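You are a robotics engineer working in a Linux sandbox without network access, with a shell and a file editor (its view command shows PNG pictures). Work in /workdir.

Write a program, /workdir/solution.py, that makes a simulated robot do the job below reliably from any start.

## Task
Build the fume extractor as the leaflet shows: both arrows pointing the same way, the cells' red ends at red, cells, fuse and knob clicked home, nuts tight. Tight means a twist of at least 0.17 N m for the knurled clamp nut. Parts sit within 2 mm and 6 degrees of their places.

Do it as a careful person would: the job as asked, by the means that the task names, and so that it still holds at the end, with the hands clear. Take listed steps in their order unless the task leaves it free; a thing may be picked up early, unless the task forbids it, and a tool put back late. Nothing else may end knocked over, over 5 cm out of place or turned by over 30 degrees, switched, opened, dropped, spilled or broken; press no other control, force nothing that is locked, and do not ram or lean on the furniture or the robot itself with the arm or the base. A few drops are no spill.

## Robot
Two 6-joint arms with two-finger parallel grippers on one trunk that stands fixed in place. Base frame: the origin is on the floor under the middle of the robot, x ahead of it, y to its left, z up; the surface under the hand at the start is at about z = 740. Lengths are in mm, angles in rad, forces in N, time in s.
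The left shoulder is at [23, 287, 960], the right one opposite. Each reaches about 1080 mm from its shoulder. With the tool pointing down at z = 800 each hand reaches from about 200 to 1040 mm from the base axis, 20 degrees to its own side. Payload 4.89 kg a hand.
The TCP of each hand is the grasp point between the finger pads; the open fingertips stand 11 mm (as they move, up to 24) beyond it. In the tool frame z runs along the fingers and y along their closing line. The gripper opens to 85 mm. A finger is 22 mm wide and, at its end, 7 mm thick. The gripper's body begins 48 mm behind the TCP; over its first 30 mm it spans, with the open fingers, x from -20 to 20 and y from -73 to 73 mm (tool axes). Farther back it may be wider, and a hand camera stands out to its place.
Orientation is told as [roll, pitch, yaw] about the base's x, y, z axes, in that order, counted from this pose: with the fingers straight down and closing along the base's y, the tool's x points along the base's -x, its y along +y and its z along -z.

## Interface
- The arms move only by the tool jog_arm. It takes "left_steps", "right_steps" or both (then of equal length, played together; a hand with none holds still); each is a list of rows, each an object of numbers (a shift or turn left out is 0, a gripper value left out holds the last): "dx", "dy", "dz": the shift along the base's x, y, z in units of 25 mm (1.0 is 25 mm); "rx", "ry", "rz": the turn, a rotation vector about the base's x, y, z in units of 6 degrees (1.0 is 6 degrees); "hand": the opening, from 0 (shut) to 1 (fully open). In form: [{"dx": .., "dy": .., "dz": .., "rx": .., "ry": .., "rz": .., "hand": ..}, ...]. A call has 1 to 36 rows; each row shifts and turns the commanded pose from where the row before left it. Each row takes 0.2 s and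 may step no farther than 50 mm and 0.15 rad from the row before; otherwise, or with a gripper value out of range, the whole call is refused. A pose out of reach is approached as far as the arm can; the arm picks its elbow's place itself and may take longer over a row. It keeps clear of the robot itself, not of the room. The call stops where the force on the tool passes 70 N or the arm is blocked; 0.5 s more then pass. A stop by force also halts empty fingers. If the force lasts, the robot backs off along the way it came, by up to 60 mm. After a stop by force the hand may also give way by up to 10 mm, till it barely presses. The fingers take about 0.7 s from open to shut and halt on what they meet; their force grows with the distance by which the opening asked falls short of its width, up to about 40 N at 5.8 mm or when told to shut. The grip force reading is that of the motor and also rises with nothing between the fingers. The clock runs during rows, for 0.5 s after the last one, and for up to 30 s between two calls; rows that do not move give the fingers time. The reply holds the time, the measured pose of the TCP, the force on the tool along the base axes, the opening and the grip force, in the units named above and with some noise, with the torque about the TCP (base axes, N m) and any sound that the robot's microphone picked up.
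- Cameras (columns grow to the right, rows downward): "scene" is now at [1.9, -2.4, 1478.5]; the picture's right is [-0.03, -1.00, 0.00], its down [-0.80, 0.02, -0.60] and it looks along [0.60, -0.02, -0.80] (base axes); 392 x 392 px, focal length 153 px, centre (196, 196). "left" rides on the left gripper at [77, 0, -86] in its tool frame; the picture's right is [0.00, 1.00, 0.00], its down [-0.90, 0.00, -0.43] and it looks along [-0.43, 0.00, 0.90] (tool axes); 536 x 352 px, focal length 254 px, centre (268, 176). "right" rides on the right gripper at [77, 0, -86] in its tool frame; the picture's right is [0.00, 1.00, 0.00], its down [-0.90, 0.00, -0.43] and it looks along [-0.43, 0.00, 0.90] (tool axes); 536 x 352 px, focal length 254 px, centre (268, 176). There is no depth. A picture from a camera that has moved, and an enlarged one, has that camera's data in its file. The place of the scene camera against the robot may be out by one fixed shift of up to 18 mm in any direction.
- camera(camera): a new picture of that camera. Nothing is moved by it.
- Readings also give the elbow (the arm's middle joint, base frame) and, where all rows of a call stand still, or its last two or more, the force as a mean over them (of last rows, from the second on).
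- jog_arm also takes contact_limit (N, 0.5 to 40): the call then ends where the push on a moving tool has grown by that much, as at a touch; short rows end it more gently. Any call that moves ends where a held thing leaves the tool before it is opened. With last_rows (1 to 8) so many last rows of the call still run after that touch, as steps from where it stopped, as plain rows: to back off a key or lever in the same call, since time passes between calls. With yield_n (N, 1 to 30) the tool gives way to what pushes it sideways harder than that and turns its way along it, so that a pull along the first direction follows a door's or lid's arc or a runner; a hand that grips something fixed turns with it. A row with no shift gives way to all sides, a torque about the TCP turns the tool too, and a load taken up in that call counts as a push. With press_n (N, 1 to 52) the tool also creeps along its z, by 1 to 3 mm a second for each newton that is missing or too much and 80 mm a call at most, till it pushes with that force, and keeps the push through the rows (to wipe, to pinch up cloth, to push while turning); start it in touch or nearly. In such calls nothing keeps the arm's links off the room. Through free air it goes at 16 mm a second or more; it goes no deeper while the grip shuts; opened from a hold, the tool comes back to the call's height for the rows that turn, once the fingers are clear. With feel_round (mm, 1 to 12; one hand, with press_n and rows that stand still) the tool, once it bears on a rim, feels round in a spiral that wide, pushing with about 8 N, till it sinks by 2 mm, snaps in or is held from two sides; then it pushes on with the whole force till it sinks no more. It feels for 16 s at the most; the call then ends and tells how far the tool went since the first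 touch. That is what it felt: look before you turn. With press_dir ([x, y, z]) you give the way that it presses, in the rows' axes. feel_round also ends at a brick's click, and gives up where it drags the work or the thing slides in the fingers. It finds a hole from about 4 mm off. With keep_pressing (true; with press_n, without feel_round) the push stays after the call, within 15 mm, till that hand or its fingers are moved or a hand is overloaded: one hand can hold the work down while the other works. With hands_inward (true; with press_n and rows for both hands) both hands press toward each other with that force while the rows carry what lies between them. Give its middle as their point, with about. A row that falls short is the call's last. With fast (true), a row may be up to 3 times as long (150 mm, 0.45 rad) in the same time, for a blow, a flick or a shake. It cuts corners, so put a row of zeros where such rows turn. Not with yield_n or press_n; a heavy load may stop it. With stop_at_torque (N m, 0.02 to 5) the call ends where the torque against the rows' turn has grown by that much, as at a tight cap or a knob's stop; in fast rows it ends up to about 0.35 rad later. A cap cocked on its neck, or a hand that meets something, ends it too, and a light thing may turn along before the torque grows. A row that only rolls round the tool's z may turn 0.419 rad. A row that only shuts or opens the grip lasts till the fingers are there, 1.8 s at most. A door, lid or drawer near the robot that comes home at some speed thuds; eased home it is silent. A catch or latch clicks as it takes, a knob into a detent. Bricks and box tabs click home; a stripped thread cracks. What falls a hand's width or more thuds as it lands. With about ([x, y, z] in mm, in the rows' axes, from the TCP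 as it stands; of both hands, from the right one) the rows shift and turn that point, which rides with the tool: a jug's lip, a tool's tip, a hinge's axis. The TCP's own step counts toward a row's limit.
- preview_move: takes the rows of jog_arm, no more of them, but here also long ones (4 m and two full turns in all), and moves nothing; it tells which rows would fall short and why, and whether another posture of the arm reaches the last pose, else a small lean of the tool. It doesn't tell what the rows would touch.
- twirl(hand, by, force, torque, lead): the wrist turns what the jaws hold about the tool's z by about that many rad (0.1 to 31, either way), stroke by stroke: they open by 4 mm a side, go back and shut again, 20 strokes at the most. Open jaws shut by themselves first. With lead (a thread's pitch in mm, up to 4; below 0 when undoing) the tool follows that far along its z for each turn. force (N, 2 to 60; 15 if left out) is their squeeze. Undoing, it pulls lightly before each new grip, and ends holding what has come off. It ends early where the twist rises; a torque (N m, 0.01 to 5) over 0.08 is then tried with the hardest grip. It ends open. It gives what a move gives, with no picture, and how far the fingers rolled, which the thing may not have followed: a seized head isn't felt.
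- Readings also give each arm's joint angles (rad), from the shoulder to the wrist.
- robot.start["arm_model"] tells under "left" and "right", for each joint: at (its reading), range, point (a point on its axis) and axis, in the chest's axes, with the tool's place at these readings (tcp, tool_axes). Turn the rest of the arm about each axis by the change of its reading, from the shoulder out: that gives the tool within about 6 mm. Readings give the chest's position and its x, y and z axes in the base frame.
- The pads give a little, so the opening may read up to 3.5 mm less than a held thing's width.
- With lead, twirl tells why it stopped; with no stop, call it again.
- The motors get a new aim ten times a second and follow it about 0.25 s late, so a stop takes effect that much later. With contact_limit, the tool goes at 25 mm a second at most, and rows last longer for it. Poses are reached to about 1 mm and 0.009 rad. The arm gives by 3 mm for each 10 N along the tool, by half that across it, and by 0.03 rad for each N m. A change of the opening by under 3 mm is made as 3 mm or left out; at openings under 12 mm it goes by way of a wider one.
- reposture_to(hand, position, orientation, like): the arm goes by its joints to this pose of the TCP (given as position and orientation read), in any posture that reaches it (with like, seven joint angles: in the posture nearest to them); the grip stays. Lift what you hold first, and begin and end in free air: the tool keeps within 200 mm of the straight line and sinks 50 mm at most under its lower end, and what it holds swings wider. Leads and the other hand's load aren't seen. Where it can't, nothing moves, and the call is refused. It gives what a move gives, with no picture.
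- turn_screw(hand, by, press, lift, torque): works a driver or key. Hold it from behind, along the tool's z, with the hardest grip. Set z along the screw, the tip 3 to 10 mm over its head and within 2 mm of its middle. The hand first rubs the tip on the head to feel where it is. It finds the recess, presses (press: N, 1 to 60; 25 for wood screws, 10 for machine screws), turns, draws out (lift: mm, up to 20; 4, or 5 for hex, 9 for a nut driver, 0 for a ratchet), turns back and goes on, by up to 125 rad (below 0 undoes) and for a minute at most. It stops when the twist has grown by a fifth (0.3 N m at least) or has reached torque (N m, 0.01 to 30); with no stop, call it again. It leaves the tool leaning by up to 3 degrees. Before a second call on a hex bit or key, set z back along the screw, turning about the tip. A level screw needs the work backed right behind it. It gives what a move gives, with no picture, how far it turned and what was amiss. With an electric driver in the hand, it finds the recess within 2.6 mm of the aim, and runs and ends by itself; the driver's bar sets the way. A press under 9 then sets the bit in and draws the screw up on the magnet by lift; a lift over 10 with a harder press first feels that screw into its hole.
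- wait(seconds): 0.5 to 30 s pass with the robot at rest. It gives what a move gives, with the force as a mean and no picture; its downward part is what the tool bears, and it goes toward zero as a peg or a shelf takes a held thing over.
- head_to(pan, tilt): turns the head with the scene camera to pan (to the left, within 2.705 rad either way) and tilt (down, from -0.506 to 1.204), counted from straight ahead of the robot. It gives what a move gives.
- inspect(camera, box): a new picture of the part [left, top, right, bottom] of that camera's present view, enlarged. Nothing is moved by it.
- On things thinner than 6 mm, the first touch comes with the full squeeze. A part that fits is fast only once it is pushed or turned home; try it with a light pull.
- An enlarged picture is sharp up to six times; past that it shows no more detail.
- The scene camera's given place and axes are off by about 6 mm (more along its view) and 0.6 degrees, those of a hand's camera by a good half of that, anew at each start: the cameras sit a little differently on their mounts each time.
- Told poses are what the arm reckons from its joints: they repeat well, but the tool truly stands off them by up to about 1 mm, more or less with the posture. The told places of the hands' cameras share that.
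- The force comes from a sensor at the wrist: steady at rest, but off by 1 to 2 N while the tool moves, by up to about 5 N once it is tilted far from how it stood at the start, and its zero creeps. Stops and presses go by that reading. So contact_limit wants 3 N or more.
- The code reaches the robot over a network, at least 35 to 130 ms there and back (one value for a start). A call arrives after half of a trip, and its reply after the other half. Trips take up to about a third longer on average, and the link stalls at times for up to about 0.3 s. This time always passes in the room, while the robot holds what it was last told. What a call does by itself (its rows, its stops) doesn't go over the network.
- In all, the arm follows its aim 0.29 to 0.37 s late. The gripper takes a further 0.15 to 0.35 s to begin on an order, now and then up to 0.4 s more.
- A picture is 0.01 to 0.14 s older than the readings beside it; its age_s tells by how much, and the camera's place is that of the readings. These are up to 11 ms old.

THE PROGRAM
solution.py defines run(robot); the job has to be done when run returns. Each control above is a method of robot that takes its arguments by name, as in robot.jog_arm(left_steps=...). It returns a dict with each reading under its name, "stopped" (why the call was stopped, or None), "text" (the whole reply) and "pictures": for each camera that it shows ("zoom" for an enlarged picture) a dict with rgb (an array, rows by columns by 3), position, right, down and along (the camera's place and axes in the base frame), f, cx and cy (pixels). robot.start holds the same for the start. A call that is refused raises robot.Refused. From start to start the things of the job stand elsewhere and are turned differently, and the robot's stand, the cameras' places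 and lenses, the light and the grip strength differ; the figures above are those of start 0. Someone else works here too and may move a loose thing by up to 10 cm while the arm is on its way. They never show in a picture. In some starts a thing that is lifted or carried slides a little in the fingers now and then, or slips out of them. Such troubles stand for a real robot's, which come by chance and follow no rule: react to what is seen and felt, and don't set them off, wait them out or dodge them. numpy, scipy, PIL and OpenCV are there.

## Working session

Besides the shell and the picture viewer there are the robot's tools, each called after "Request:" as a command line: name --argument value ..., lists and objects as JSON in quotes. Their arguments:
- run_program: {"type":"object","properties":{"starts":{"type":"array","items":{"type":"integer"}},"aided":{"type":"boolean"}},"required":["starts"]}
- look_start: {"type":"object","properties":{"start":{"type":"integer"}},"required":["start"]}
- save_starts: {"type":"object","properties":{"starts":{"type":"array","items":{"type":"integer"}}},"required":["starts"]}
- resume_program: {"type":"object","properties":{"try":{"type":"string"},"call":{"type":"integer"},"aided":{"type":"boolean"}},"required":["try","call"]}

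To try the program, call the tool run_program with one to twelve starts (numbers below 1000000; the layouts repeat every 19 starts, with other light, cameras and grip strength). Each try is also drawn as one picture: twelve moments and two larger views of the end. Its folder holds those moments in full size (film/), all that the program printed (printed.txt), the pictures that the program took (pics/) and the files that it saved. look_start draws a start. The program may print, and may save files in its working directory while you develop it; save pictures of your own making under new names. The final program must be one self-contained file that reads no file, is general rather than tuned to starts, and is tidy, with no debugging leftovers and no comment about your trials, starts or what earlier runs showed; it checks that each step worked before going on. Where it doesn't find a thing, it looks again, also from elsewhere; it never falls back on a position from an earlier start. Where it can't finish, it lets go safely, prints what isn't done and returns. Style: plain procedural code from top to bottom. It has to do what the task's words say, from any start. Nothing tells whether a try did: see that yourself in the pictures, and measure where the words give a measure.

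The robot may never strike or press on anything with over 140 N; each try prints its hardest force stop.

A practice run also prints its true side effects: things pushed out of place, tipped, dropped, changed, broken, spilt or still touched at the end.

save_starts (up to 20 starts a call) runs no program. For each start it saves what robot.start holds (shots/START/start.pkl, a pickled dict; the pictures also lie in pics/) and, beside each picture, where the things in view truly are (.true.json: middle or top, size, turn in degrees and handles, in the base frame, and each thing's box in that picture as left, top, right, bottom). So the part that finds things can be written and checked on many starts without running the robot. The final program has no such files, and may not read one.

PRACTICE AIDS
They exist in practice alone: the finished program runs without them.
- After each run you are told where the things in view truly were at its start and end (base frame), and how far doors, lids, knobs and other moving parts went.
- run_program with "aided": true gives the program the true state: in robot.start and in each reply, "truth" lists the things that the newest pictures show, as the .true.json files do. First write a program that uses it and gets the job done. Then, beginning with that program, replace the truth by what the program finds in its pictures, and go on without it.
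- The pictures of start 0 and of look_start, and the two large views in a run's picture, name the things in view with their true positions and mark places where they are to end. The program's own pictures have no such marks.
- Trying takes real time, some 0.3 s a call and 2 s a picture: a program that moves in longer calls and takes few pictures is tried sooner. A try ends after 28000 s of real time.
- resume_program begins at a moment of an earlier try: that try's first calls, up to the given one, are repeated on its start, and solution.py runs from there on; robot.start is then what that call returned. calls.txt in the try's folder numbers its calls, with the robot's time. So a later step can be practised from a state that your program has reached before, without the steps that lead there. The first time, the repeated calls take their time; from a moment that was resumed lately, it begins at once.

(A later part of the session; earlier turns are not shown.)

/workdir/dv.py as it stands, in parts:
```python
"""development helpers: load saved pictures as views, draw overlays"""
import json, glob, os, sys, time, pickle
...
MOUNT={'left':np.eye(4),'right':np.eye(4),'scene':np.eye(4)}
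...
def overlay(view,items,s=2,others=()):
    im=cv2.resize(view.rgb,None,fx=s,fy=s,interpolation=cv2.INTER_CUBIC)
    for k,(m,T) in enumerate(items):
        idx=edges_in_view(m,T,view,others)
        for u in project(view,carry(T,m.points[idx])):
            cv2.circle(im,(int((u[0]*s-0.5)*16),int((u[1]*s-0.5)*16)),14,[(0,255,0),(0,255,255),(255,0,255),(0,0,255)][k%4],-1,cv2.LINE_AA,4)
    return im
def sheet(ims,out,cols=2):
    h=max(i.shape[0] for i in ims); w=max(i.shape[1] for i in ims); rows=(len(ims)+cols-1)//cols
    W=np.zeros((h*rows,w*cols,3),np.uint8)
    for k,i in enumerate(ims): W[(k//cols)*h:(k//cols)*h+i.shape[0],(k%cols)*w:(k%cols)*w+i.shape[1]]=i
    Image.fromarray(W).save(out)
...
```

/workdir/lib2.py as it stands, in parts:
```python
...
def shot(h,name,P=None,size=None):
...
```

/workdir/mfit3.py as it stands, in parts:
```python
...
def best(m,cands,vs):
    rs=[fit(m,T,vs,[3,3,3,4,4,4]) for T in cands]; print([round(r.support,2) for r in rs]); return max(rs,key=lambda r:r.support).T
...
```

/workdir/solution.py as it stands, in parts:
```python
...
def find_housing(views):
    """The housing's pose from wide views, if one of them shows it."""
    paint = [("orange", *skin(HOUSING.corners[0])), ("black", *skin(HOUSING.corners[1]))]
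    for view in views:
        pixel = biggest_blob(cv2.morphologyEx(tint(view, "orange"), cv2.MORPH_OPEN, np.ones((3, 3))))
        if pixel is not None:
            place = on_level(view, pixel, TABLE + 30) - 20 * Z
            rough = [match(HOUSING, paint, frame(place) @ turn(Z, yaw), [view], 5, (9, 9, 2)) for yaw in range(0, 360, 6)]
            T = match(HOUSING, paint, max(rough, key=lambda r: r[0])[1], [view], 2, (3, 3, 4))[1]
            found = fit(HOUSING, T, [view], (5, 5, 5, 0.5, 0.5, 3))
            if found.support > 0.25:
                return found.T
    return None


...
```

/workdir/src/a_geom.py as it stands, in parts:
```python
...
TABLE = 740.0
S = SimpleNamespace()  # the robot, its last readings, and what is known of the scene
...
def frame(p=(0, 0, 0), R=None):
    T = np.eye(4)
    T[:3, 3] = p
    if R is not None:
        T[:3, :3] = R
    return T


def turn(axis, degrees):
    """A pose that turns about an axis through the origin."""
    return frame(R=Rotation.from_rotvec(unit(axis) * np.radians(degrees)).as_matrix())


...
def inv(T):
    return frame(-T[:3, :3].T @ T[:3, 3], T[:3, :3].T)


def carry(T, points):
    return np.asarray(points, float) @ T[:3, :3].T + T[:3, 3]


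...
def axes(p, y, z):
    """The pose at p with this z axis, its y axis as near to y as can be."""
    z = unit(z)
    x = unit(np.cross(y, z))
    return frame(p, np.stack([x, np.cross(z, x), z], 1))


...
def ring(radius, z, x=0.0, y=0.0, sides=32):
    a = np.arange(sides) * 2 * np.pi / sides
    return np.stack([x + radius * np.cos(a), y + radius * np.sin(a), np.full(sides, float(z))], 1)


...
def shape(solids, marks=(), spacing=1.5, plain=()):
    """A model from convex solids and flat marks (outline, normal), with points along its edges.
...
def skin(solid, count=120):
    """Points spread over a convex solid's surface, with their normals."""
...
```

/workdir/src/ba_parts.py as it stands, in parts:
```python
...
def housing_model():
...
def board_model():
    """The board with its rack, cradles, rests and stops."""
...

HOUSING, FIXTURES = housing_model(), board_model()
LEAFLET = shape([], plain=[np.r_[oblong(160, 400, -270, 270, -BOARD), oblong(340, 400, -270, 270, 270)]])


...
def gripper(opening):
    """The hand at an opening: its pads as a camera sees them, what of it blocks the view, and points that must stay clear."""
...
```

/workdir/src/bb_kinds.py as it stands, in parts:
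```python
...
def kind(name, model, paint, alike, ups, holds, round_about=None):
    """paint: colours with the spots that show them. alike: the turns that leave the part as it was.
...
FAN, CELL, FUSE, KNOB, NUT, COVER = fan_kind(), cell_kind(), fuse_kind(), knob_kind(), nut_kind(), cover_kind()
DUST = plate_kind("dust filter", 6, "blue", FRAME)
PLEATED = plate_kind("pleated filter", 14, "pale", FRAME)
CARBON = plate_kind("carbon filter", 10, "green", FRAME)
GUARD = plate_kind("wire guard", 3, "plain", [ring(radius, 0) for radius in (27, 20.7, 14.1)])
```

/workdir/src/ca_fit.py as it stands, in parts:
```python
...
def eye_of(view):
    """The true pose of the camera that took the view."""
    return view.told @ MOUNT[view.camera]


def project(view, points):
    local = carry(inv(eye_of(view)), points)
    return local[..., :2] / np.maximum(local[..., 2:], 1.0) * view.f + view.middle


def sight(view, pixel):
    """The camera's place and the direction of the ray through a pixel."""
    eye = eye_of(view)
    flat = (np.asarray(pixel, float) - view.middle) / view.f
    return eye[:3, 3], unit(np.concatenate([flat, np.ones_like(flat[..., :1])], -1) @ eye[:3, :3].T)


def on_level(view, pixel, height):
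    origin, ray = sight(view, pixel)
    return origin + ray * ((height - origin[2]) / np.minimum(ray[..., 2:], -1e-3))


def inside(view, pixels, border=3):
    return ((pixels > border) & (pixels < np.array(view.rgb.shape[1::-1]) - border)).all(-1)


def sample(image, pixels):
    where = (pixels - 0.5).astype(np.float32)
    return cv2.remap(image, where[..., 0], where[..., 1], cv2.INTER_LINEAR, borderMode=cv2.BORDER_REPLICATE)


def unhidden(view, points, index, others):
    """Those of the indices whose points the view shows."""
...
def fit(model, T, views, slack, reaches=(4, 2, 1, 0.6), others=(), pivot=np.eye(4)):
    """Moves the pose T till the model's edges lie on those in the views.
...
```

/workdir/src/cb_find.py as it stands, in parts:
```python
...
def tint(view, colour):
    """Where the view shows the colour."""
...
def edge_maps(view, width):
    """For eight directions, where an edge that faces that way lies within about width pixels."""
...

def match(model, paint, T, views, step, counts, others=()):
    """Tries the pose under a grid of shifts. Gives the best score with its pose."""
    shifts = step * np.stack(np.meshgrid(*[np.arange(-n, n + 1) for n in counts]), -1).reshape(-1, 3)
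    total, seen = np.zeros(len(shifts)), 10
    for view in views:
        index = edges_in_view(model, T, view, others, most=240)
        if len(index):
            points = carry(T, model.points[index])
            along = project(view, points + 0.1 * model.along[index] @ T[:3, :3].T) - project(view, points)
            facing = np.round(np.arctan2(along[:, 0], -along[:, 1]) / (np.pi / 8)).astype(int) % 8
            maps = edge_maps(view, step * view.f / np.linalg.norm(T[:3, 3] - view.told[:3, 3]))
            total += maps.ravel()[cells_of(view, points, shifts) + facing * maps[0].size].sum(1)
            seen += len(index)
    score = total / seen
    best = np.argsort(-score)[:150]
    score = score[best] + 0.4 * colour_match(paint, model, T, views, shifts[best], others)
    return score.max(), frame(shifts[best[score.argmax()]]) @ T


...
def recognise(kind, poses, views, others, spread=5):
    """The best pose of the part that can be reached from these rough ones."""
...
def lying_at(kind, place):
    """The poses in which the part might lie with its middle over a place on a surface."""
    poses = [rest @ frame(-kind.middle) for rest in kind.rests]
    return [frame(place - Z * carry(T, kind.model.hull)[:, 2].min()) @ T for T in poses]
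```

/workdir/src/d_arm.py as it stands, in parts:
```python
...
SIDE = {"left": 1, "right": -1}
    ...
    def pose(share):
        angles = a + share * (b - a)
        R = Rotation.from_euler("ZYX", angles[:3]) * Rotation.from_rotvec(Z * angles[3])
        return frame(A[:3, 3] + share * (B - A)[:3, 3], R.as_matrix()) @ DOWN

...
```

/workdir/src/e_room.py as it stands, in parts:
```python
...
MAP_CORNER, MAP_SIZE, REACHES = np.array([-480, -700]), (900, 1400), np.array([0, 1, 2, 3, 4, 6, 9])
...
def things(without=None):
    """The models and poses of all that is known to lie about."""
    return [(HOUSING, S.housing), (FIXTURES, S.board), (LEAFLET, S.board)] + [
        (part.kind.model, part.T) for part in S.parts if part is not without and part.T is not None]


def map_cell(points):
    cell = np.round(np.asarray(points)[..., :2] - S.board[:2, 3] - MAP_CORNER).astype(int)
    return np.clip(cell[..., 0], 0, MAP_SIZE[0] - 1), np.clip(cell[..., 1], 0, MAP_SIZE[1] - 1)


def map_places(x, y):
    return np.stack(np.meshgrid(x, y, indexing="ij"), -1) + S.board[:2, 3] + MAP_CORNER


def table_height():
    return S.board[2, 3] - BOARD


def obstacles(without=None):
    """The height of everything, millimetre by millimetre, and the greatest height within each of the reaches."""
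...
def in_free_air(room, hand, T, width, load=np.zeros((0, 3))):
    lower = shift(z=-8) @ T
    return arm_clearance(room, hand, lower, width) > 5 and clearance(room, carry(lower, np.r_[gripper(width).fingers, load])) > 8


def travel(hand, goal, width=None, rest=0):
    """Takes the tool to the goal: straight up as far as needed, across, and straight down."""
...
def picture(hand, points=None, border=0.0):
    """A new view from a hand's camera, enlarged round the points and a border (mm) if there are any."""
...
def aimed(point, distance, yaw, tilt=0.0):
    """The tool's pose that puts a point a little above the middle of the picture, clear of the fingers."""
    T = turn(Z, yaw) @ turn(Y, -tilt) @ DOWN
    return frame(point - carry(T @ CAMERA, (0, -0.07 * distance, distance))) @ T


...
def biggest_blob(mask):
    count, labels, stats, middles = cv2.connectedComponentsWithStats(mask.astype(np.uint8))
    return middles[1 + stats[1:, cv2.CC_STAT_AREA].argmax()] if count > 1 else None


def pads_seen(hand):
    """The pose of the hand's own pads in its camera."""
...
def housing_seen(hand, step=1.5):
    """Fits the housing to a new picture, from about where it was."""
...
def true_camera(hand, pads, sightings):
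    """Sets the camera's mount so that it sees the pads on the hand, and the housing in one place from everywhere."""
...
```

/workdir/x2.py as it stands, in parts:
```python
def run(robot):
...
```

View /tmp/m1.png

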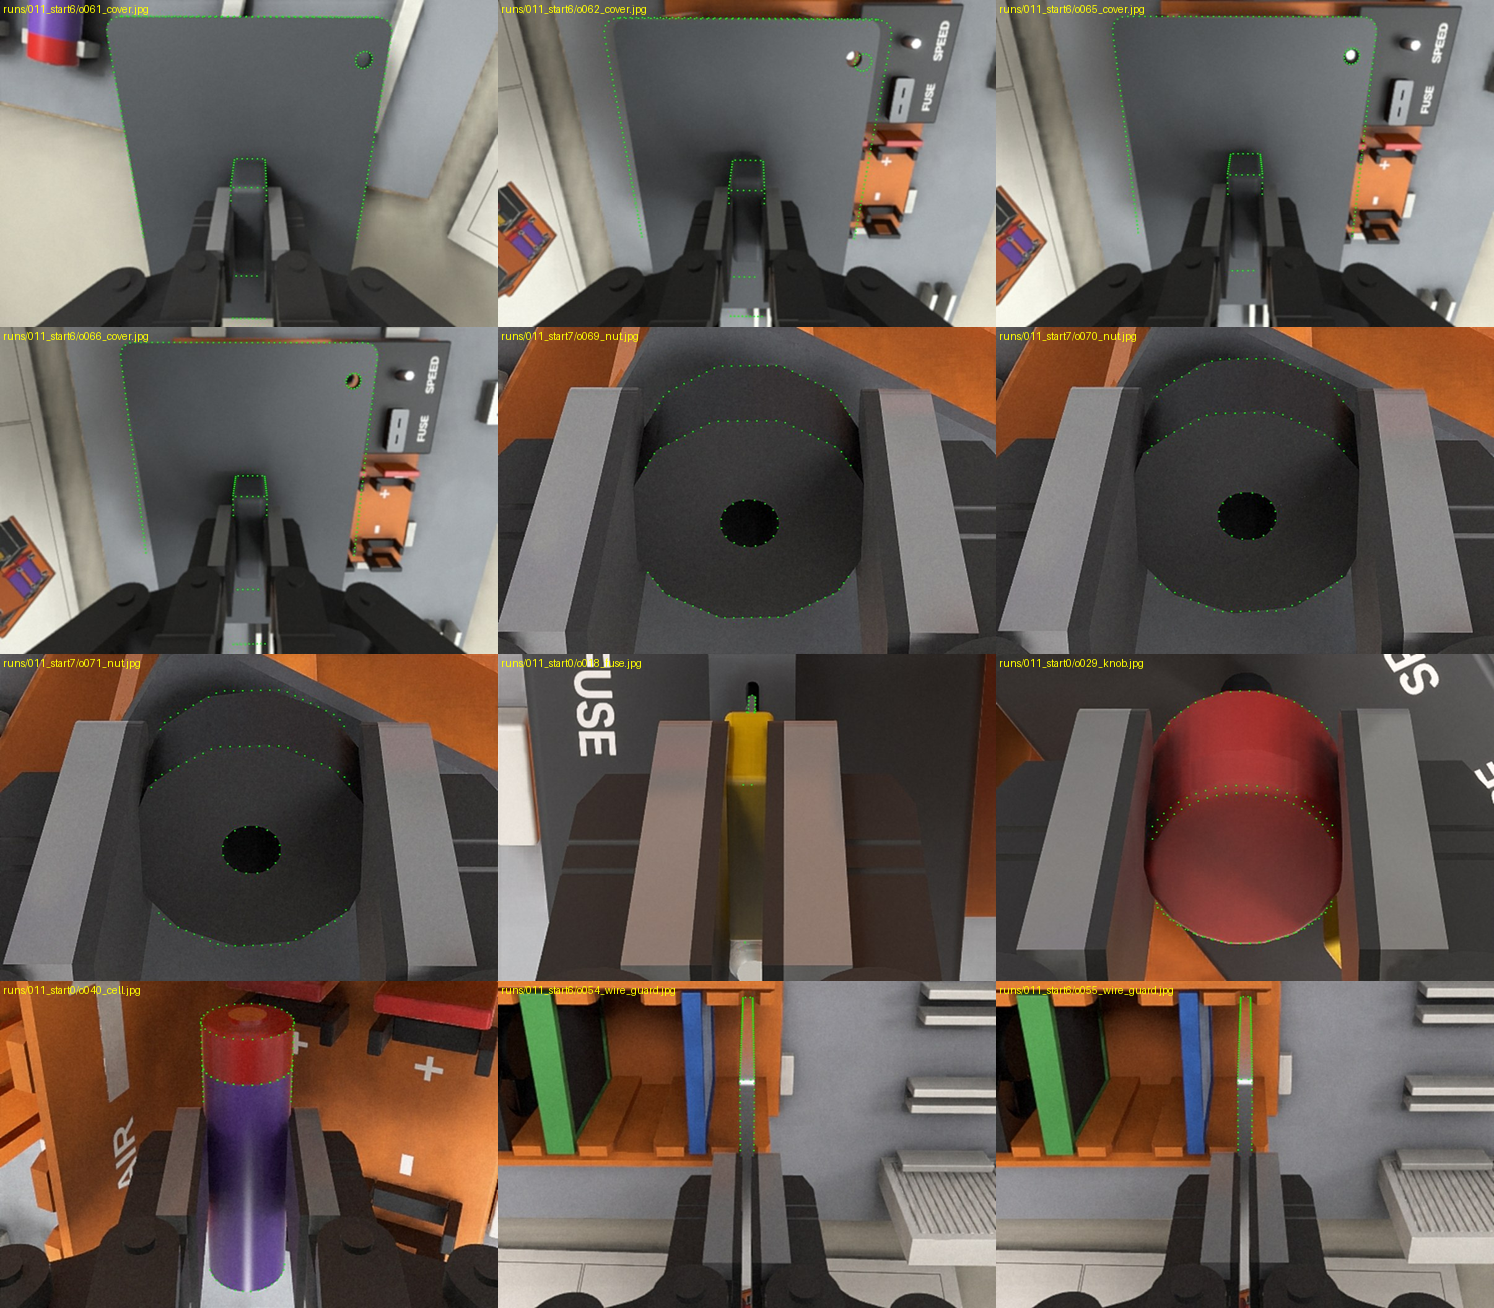

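```bash
cd /workdir && grep "recognise" runs/011_start1/log.txt | head -14 | cut -c1-150; grep -h "F=.*w=.*g=[34]" runs/011_start6/log.txt | sed 's/[a-z]* joints allow.*//' | awk '{print $1,$2,$3,$0}' | grep -o "F=\[[^]]*\].*w=[0-9.]*" | sed -n '1,14p'; python3 - <<'E'
import re
s=open('/workdir/src/cb_find.py').read()
s=s.replace('''def match(model, paint, T, views, step, counts, others=()):
    """Tries the pose under a grid of shifts. Gives the best score with its pose."""
    shifts = step * np.stack(np.meshgrid(*[np.arange(-n, n + 1) for n in counts]), -1).reshape(-1, 3)
''','''def match(model, paint, T, views, step, counts, others=(), along=np.eye(3)):
    """Tries the pose under a grid of shifts along three axes. Gives the best score with its pose."""
    shifts = step * np.stack(np.meshgrid(*[np.arange(-n, n + 1) for n in counts]), -1).reshape(-1, 3) @ along.T
''')
s=s.replace('''            along = project(view, points + 0.1 * model.along[index] @ T[:3, :3].T) - project(view, points)
            facing = np.round(np.arctan2(along[:, 0], -along[:, 1]) / (np.pi / 8)).astype(int) % 8''','''            run = project(view, points + 0.1 * model.along[index] @ T[:3, :3].T) - project(view, points)
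            facing = np.round(np.arctan2(run[:, 0], -run[:, 1]) / (np.pi / 8)).astype(int) % 8''')
open('/workdir/src/cb_find.py','w').write(s)
E
cat > src/f_start.py <<'E'


def find_housing(views):
    """The housing's pose from wide views, if one of them shows it."""
    paint = [("orange", *skin(HOUSING.corners[0])), ("black", *skin(HOUSING.corners[1]))]
    for view in views:
        pixel = biggest_blob(cv2.morphologyEx(tint(view, "orange"), cv2.MORPH_OPEN, np.ones((3, 3))))
        if pixel is not None:
            place = on_level(view, pixel, TABLE + 30) - 20 * Z
            rough = [match(HOUSING, paint, frame(place) @ turn(Z, yaw), [view], 5, (9, 9, 2)) for yaw in range(0, 360, 6)]
            T = match(HOUSING, paint, max(rough, key=lambda r: r[0])[1], [view], 2, (3, 3, 4))[1]
            found = fit(HOUSING, T, [view], (5, 5, 5, 0.5, 0.5, 3))
            if found.support > 0.25:
                return found.T
    return None


def wake(robot):
    S.robot, S.now, S.working, S.held, S.parts, S.heard = robot, robot.start, None, None, [], ""
    S.offset = {hand: np.zeros(3) for hand in SIDE}
    S.cloth = np.zeros(MAP_SIZE, np.float32)
    S.gain = {camera: 190 / np.median(np.reshape(shot["rgb"][:200], (-1, 3)), 0) for camera, shot in robot.start["pictures"].items()}
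    MOUNT.update({camera: np.eye(4) for camera in S.gain})


def get_ready():
    """Finds the housing and trues both cameras on it. Tells whether that worked."""
    pads = {hand: [pads_seen(hand)] for hand in SIDE}
    S.housing = S.board = np.eye(4)
    for hand in SIDE:
        true_camera(hand, pads[hand], [])
    views = sorted((picture(hand) for hand in SIDE), key=lambda view: -tint(view, "orange").sum())
    S.housing = S.board = find_housing(views)
    if S.housing is None:
        return False
    S.working = "left"
    for hand in ("right", "left"):
        sightings = []
        for yaw, tilt in ((-90, 0), (-45, 15), (0, 0), (45, 15), (90, 0)):
            goal = aimed(carry(S.housing, 30 * Z), 240, yaw, tilt)
            if in_free_air(obstacles(), hand, goal, 85) and travel(hand, goal, rest=3):
                sightings.append(housing_seen(hand, 2.0))
        pads[hand].append(pads_seen(hand))
        true_camera(hand, [p for p in pads[hand] if p.support > 0.3], [s for s in sightings if s.support > 0.3])
    return True


# ---------------------------------------------------------------- finding the loose parts

def silhouette(view, models, grow=2):
    """Where the view shows these models."""
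    mask, eye = np.zeros(view.rgb.shape[:2], np.uint8), inv(eye_of(view))
    for model, T, *_ in models:
        for corners in model.corners:
            corners = carry(T, corners)
            if carry(eye, corners)[:, 2].min() > 5:
                cv2.fillConvexPoly(mask, cv2.convexHull(np.clip(project(view, corners), -9999, 9999).astype(np.int32)), 1)
    return cv2.dilate(mask, np.ones((2 * grow + 1,) * 2)) > 0


def cloth_in(view):
    """Large coloured patches that are no part of the kit."""
    mask = (tint(view, "cloth") > 0) & ~silhouette(view, things() + view.blinds)
    width = int(view.f * 22 / (view.told[2, 3] - table_height()))
    seeds = cv2.erode(mask.astype(np.uint8), np.ones((width, width))) > 0
    labels = cv2.connectedComponents(cv2.morphologyEx(mask.astype(np.uint8), cv2.MORPH_OPEN, np.ones((5, 5))))[1]
    return np.isin(labels, labels[seeds]) & (labels > 0)


def map_cloth(views):
    """Notes where cloth lies about, as heaps that rise from their edges."""
    places = map_places(np.arange(0, MAP_SIZE[0], 2), np.arange(0, MAP_SIZE[1], 2))
    points = np.dstack([places, np.full(places.shape[:2], table_height() + 3)])
    yes, no = np.zeros((2, *places.shape[:2]), bool)
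    for view in views:
        pixels = project(view, points)
        shown = inside(view, pixels) & (sample(silhouette(view, things()[2:] + view.blinds).astype(np.uint8), pixels) == 0)
        cloth = sample(cloth_in(view).astype(np.uint8), pixels) > 0
        yes, no = yes | shown & cloth, no | shown & ~cloth
    inward = 2 * cv2.distanceTransform((yes & ~no).astype(np.uint8), cv2.DIST_L2, 3)
    S.cloth = cv2.resize(np.minimum(1.3 * inward, 75), MAP_SIZE[::-1])


def surface_under(view, pixel, heights, above):
    """The place on the surface that a thing rests on, whose middle is seen at this pixel so far above it."""
    origin, ray = sight(view, pixel)
    points = origin + ray * np.arange(60, 1200, 2.0)[:, None]
    ground = heights[map_cell(points)]
    first = np.argmax(points[:, 2] < ground + above)
    return np.r_[points[first, :2], ground[first]]


def likely_places(kind, views, in_housing):
    """Places where the views show something of the part's colour that nothing known accounts for, the likeliest first."""
    colour, heights, places = kind.paint[0][0], obstacles()[0], []
    for view in views:
        known = things()[2:] + view.blinds + [(HOUSING, S.housing)] * (not in_housing)
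        if colour in ("plain", "pale"):
            known += [(RAISED, S.board)]
            shown = (edge_maps(view, 1).max(0) > 0.15) * tint(view, "plain")
        else:
            shown = tint(view, colour)
        shown = shown * ~silhouette(view, known) * ~cv2.dilate(cloth_in(view).astype(np.uint8), np.ones((5, 5))).astype(bool)
        width = kind.size * view.f / (view.told[2, 3] - table_height())
        dense = cv2.GaussianBlur(shown.astype(np.float32), (0, 0), 0.25 * width)
        for v, u in np.argwhere((dense > 0.06) & (dense == cv2.dilate(dense, np.ones((int(0.6 * width),) * 2)))):
            place = surface_under(view, (u + 0.5, v + 0.5), heights, kind.size / 4 if kind is not COVER else 8)
            x, y, _ = carry(inv(S.board), place)
            if -400 < x < 200 and abs(y) < 450:
                places.append((dense[v, u], place))
    chosen = []
    for _, place in sorted(places, key=lambda p: -p[0]):
        if all(np.linalg.norm((place - other)[:2]) > 0.3 * kind.size + 8 for other in chosen):
            chosen.append(place)
    return chosen


def best_views(views, point, size, others, count=3):
    """Those of the views that show a place best."""
    spots = point + size / 4 * (ring(1, 1, sides=8))
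    rated = [(len(unhidden(view, spots, np.arange(8), others)), -np.linalg.norm(view.told[:3, 3] - point), k)
             for k, view in enumerate(views)]
    return [views[k] for shown, _, k in sorted(rated, reverse=True)[:count] if shown > 2]


def spot(kind, place, views, poses=None):
    """Tries to recognise a part at a place in wide views."""
    others = things()
    return recognise(kind, poses or lying_at(kind, place), best_views(views, place, kind.size, others), others, 2 if poses else 6)
E
python3 - <<'E'
s=open('/workdir/src/ba_parts.py').read()
s=s.replace("HOUSING, FIXTURES = housing_model(), board_model()\n","HOUSING, FIXTURES = housing_model(), board_model()\nRAISED = shape([], plain=FIXTURES.corners[1:])\n")
open('/workdir/src/ba_parts.py','w').write(s)
E
cat > off.py <<'E'
"""offline: load everything and a saved survey"""
import glob, os, time, pickle, json, sys
for _f in sorted(glob.glob('/workdir/src/*.py')): exec(compile(open(_f).read(),_f,'exec'))
np.set_printoptions(suppress=True,precision=2,linewidth=200)
import dv
def load(run):
    m,H,g,views=pickle.load(open(f'/workdir/runs/{run}/survey.pkl','rb')); MOUNT.update(m); dv.MOUNT.update(m)
    S.housing=S.board=H; S.parts=[]; S.held=None; S.cloth=np.zeros(MAP_SIZE,np.float32)
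    for v in views: v.blinds=[(gripper(85).whole if m==2.0 else gripper(85).blind,T,m) for _,T,m in v.blinds]
    return views
def truth(k):
    th={}
    for f in glob.glob(f'/workdir/shots/{k%19}/pics/*.true.json'):
        for t in json.load(open(f))['things']: th[(t['name'],tuple(t['centre']))]=t
    return list(th.values())
KINDS={'fan':FAN,'dust':DUST,'pleated':PLEATED,'carbon':CARBON,'guard':GUARD,'cell':CELL,'fuse':FUSE,'knob':KNOB,'cover':COVER,'nut':NUT}
E
cat > t11.py <<'E'
from off import *
ims=[]
for k in map(int,sys.argv[1:]):
    views=load(f'010_start{k}')[10:]; th=truth(k); t0=time.time(); map_cloth(views); print('start',k,'cloth',time.time()-t0)
    for name,n in (('cell',2),('carbon',1),('dust',1),('cover',1),('fan',1),('pleated',1),('guard',2),('knob',1),('fuse',1),('nut',2)):
        kd=KINDS[name]; t0=time.time(); pl=likely_places(kd,views,False); t1=time.time()-t0
        tc=np.array([t['centre'] for t in th if name in t['name']]); out=[]; good=[]
        for p in pl[:n+2]:
            r=spot(kd,p,views); d=np.linalg.norm(tc-carry(r.T,kd.middle),axis=1).min()
            out.append(f"[seed {np.linalg.norm((tc-p)[:,:2],axis=1).min():.0f} err {d:.1f} s{r.support:.2f} c{r.colour:.2f} w{r.worth:.2f} n{r.count}]")
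            if d<3 and all(np.linalg.norm((g.T-r.T)[:3,3])>15 for g in good): good.append(r)
        S.parts+=[SimpleNamespace(kind=kd,T=g.T) for g in good]
        print(f' {name} {len(pl)} seeds {t1:.1f}s {time.time()-t0:.1f}s',*out)
    h=obstacles()[0]; ims.append(cv2.cvtColor(np.clip((h-735)*3,0,255).astype(np.uint8)[::-2,::-2],cv2.COLOR_GRAY2RGB))
    ims.append(cv2.resize(dv.overlay(views[2],[(p.kind.model,p.T) for p in S.parts],2,things()),None,fx=.65,fy=.65,interpolation=cv2.INTER_AREA))
dv.sheet(ims,'pics/a.png',2)
E
python3 t11.py 2 3 4 5
```

```text
[  56.1 c48] recognise wire guard sup 0.50 col 1.00 n 1173 at [-78.79 175.31  18.68] up [-0.24 -0.02  0.97] o001_r_wire_guard.jpg
[  56.1 c48] recognise dust filter sup 0.57 col 0.87 n 1173 at [ 22.34 159.51  28.15] up [-0.  0.  1.] o002_r_dust_filter.jpg
[  56.1 c48] recognise pleated filter sup 0.41 col 0.97 n 796 at [122.11 161.16  32.43] up [ 0.03 -0.35  0.94] o003_r_pleated_filter.jpg
[  56.1 c48] recognise carbon filter sup 0.59 col 0.95 n 954 at [-123.68  160.3    28.25] up [-0.01 -0.    1.  ] o004_r_carbon_filter.jpg
[  56.1 c48] recognise fan sup 0.54 col 0.90 n 1326 at [-29.29 160.32  27.91] up [-0.01 -0.01  1.  ] o005_r_fan.jpg
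[  56.1 c48] recognise wire guard sup 0.42 col 0.96 n 1244 at [ 66.49 159.76  27.95] up [0.01 0.01 1.  ] o006_r_wire_guard.jpg
[  56.1 c48] recognise cover sup 0.48 col 0.97 n 1499 at [  65.69 -159.64   19.6 ] up [-0. -0.  1.] o007_r_cover.jpg
[  56.1 c48] recognise cell sup 0.50 col 0.75 n 862 at [ -37.84 -159.48   12.71] up [0.11 0.04 0.99] o008_r_cell.jpg
[  56.1 c48] recognise nut sup 0.67 col 0.94 n 263 at [-221.02 -169.78   -6.11] up [-0.01 -0.1   1.  ] o009_r_nut.jpg
[  56.1 c48] recognise cell sup 0.55 col 0.82 n 580 at [ -98.44 -167.47    7.  ] up [ 0.12 -0.03  0.99] o010_r_cell.jpg
[  56.1 c48] recognise nut sup 0.44 col 0.91 n 500 at [-184.05 -247.26   -2.93] up [ 0.11 -0.15  0.98] o011_r_nut.jpg
[  56.1 c48] recognise fuse sup 0.66 col 0.82 n 941 at [-197.65  -90.26   -8.65] up [ 1.   -0.01 -0.03] o012_r_fuse.jpg
[  56.1 c48] recognise knob sup 0.66 col 0.85 n 650 at [-116.5  -104.5     6.78] up [ 0.06 -0.    1.  ] o013_r_knob.jpg
[  87.4 c52] recognise fuse sup 0.00 col 0.00 n 335 at [-205.71  -91.77   -3.84] up [0.16 0.07 0.99] o014_r_fuse.jpg
F=[-0.4, 0.5, 0.9] M=[-0.07, -0.13, 0.02] w=24.8
F=[-0.3, 0.3, -0.9] M=[-0.05, -0.03, 0.0] w=24.8
F=[0.1, -0.6, -1.1] M=[0.08, 0.01, 0.01] w=24.8
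F=[-0.6, -0.1, -0.9] M=[0.0, -0.07, 0.0] w=24.8
F=[0.1, 0.1, -0.6] M=[-0.02, 0.03, 0.0] w=24.8
F=[-0.5, 0.1, -1.1] M=[-0.03, -0.06, 0.01] w=24.8
F=[-0.2, 0.3, -0.6] M=[-0.04, -0.03, 0.01] w=24.8
F=[0.0, 0.4, -0.6] M=[-0.06, -0.02, 0.01] w=24.8
F=[0.1, 0.1, -0.9] M=[-0.01, 0.02, 0.01] w=24.8
F=[-0.2, -0.5, -0.7] M=[0.06, -0.03, 0.01] w=24.8
F=[0.1, -0.3, 0.1] M=[0.04, 0.02, 0.01] w=24.8
F=[-0.3, -0.2, -0.1] M=[0.02, -0.03, 0.01] w=5.9
F=[-0.3, 0.1, -0.2] M=[-0.02, -0.05, -0.01] w=5.9
F=[-0.2, -0.4, -0.5] M=[0.06, -0.02, -0.01] w=5.9
start 2 cloth 0.1922006607055664
 cell 2 seeds 0.2s 4.1s [seed 5 err 2.0 s0.50 c0.78 w0.39 n532] [seed 6 err 1.9 s0.49 c0.79 w0.39 n527]
 carbon 2 seeds 0.2s 3.2s [seed 8 err 0.8 s0.52 c0.95 w0.49 n666] [seed 27 err 1.4 s0.50 c0.97 w0.49 n636]
 dust 3 seeds 0.2s 5.3s [seed 20 err 0.6 s0.55 c0.71 w0.39 n932] [seed 33 err 0.5 s0.55 c0.71 w0.39 n931] [seed 27 err 11.5 s0.43 c0.86 w0.37 n788]
 cover 4 seeds 0.2s 5.4s [seed 5 err 2.1 s0.37 c1.00 w0.37 n1284] [seed 328 err 338.9 s0.19 c1.00 w0.19 n288] [seed 337 err 355.3 s0.17 c0.66 w0.11 n486]
 fan 11 seeds 0.2s 8.0s [seed 7 err 1.1 s0.35 c0.88 w0.30 n1225] [seed 166 err 158.3 s0.20 c0.37 w0.07 n1079] [seed 409 err 407.8 s0.30 c0.57 w0.17 n796]
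 pleated 48 seeds 0.2s 5.2s [seed 398 err 418.6 s0.41 c0.91 w0.37 n467] [seed 415 err 426.2 s0.15 c0.95 w0.14 n1131] [seed 349 err 364.9 s0.31 c0.94 w0.29 n700]
 guard 48 seeds 0.2s 6.2s [seed 309 err 328.8 s0.49 c1.00 w0.49 n703] [seed 377 err 382.6 s0.23 c1.00 w0.23 n1231] [seed 237 err 265.8 s0.47 c1.00 w0.47 n600] [seed 262 err 287.5 s0.38 c1.00 w0.38 n768]
 knob 1 seeds 0.1s 1.4s [seed 4 err 3.9 s0.60 c0.85 w0.51 n411]
 fuse 3 seeds 0.1s 4.4s [seed 377 err 374.9 s0.21 c1.00 w0.21 n478] [seed 6 err 2.9 s0.63 c0.64 w0.40 n607] [seed 379 err 397.5 s0.26 c1.00 w0.26 n505]
 nut 26 seeds 0.2s 6.5s [seed 2 err 3.2 s0.47 c0.94 w0.44 n412] [seed 137 err 137.5 s0.46 c0.91 w0.42 n422] [seed 352 err 343.2 s0.21 c0.70 w0.15 n355] [seed 289 err 283.7 s0.31 c0.94 w0.29 n244]
start 3 cloth 0.14545774459838867
 cell 2 seeds 0.1s 3.9s [seed 5 err 0.7 s0.61 c0.83 w0.51 n548] [seed 5 err 0.6 s0.54 c0.84 w0.45 n559]
 carbon 2 seeds 0.1s 2.9s [seed 7 err 0.9 s0.60 c0.93 w0.56 n625] [seed 33 err 1.4 s0.60 c0.99 w0.59 n598]
 dust 3 seeds 0.1s 5.2s [seed 20 err 0.4 s0.61 c0.77 w0.47 n931] [seed 37 err 0.4 s0.61 c0.77 w0.47 n931] [seed 26 err 0.4 s0.61 c0.77 w0.46 n942]
 cover 8 seeds 0.2s 4.9s [seed 16 err 1.8 s0.46 c1.00 w0.46 n1340] [seed 375 err 372.1 s0.22 c0.88 w0.19 n254] [seed 384 err 403.9 s0.14 c0.82 w0.11 n796]
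 fan 8 seeds 0.2s 9.0s [seed 9 err 3.6 s0.39 c0.94 w0.37 n842] [seed 42 err 33.1 s0.21 c0.61 w0.13 n1047] [seed 83 err 95.6 s0.21 c0.54 w0.11 n1176]
 pleated 69 seeds 0.2s 5.5s [seed 270 err 270.1 s0.31 c0.88 w0.28 n411] [seed 393 err 391.0 s0.34 c0.96 w0.33 n549] [seed 411 err 419.8 s0.23 c1.00 w0.23 n1111]
 guard 69 seeds 0.2s 6.6s [seed 83 err 73.9 s0.44 c1.00 w0.44 n569] [seed 302 err 307.8 s0.39 c1.00 w0.39 n670] [seed 380 err 378.7 s0.30 c1.00 w0.30 n1041] [seed 75 err 57.9 s0.33 c1.00 w0.33 n448]
 knob 1 seeds 0.1s 1.6s [seed 2 err 1.3 s0.47 c0.81 w0.38 n514]
 fuse 1 seeds 0.1s 1.8s [seed 3 err 0.7 s0.65 c0.86 w0.56 n582]
 nut 31 seeds 0.2s 8.0s [seed 328 err 330.6 s0.25 c0.96 w0.24 n455] [seed 323 err 318.0 s0.21 c0.99 w0.21 n548] [seed 355 err 339.2 s0.29 c0.69 w0.20 n545] [seed 345 err 342.7 s0.27 c0.81 w0.22 n399]
start 4 cloth 0.17148137092590332
 cell 2 seeds 0.1s 4.3s [seed 3 err 2.6 s0.64 c0.84 w0.54 n556] [seed 5 err 2.0 s0.54 c0.84 w0.45 n547]
 carbon 2 seeds 0.1s 3.3s [seed 19 err 1.6 s0.60 c1.00 w0.60 n557] [seed 11 err 1.5 s0.61 c0.99 w0.60 n545]
 dust 2 seeds 0.1s 3.7s [seed 19 err 1.7 s0.63 c0.85 w0.54 n893] [seed 28 err 3.7 s0.42 c0.66 w0.28 n1071]
 cover 8 seeds 0.2s 5.1s [seed 1 err 1.7 s0.46 c1.00 w0.46 n1367] [seed 71 err 53.0 s0.19 c1.00 w0.19 n340] [seed 355 err 363.3 s0.19 c0.73 w0.14 n734]
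 fan 7 seeds 0.1s 7.9s [seed 7 err 1.7 s0.60 c0.93 w0.56 n1307] [seed 105 err 104.2 s0.39 c0.46 w0.18 n599] [seed 145 err 133.6 s0.27 c0.45 w0.12 n1062]
 pleated 43 seeds 0.2s 5.2s [seed 364 err 363.7 s0.44 c0.91 w0.40 n557] [seed 420 err 412.7 s0.13 c0.99 w0.13 n1178] [seed 270 err 266.2 s0.68 c0.78 w0.53 n700]
 guard 43 seeds 0.2s 6.6s [seed 260 err 262.3 s0.51 c1.00 w0.51 n736] [seed 389 err 384.3 s0.24 c1.00 w0.24 n1102] [seed 86 err 81.3 s0.44 c1.00 w0.44 n843] [seed 382 err 384.5 s0.31 c1.00 w0.31 n992]
 knob 1 seeds 0.1s 1.4s [seed 2 err 3.0 s0.55 c0.83 w0.46 n413]
 fuse 2 seeds 0.1s 3.0s [seed 4 err 2.0 s0.62 c0.77 w0.48 n633] [seed 353 err 361.7 s0.36 c0.71 w0.26 n405]
 nut 29 seeds 0.2s 6.5s [seed 5 err 1.9 s0.60 c0.93 w0.55 n467] [seed 299 err 292.1 s0.40 c0.87 w0.35 n350] [seed 377 err 371.7 s0.31 c0.74 w0.23 n309] [seed 1 err 2.2 s0.58 c0.91 w0.53 n529]
start 5 cloth 0.14326190948486328
 cell 2 seeds 0.1s 3.9s [seed 7 err 1.1 s0.53 c0.78 w0.42 n579] [seed 3 err 4.1 s0.52 c0.78 w0.40 n532]
 carbon 2 seeds 0.1s 3.0s [seed 7 err 1.4 s0.54 c0.99 w0.53 n598] [seed 35 err 1.8 s0.54 c1.00 w0.53 n598]
 dust 2 seeds 0.1s 3.3s [seed 20 err 2.0 s0.57 c0.73 w0.42 n984] [seed 34 err 0.7 s0.58 c0.68 w0.40 n942]
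 cover 7 seeds 0.1s 5.2s [seed 9 err 2.6 s0.36 c1.00 w0.36 n1364] [seed 329 err 330.2 s0.27 c0.73 w0.20 n431] [seed 349 err 343.4 s0.14 c0.88 w0.13 n480]
 fan 12 seeds 0.1s 7.8s [seed 25 err 1.3 s0.35 c0.77 w0.27 n1171] [seed 91 err 96.5 s0.29 c0.57 w0.16 n734] [seed 133 err 126.0 s0.23 c0.58 w0.13 n586]
 pleated 60 seeds 0.2s 5.1s [seed 400 err 375.0 s0.37 c0.67 w0.24 n701] [seed 409 err 408.8 s0.19 c1.00 w0.19 n803] [seed 76 err 77.4 s0.24 c0.91 w0.22 n431]
 guard 60 seeds 0.2s 6.2s [seed 300 err 276.8 s0.46 c0.96 w0.44 n694] [seed 382 err 380.9 s0.15 c1.00 w0.15 n1249] [seed 59 err 59.6 s0.33 c1.00 w0.33 n485] [seed 262 err 251.3 s0.54 c1.00 w0.54 n499]
 knob 2 seeds 0.1s 2.7s [seed 4 err 3.7 s0.43 c0.72 w0.31 n590] [seed 179 err 175.6 s0.27 c0.51 w0.14 n416]
 fuse 3 seeds 0.1s 4.3s [seed 5 err 2.5 s0.55 c0.56 w0.31 n657] [seed 338 err 344.1 s0.25 c0.93 w0.23 n407] [seed 358 err 371.6 s0.28 c0.92 w0.25 n470]
 nut 31 seeds 0.5s 6.6s [seed 304 err 293.7 s0.22 c0.91 w0.20 n396] [seed 281 err 286.7 s0.23 c0.92 w0.21 n344] [seed 5 err 1.6 s0.44 c0.39 w0.17 n365] [seed 4 err 3.9 s0.54 c0.94 w0.51 n436]
```

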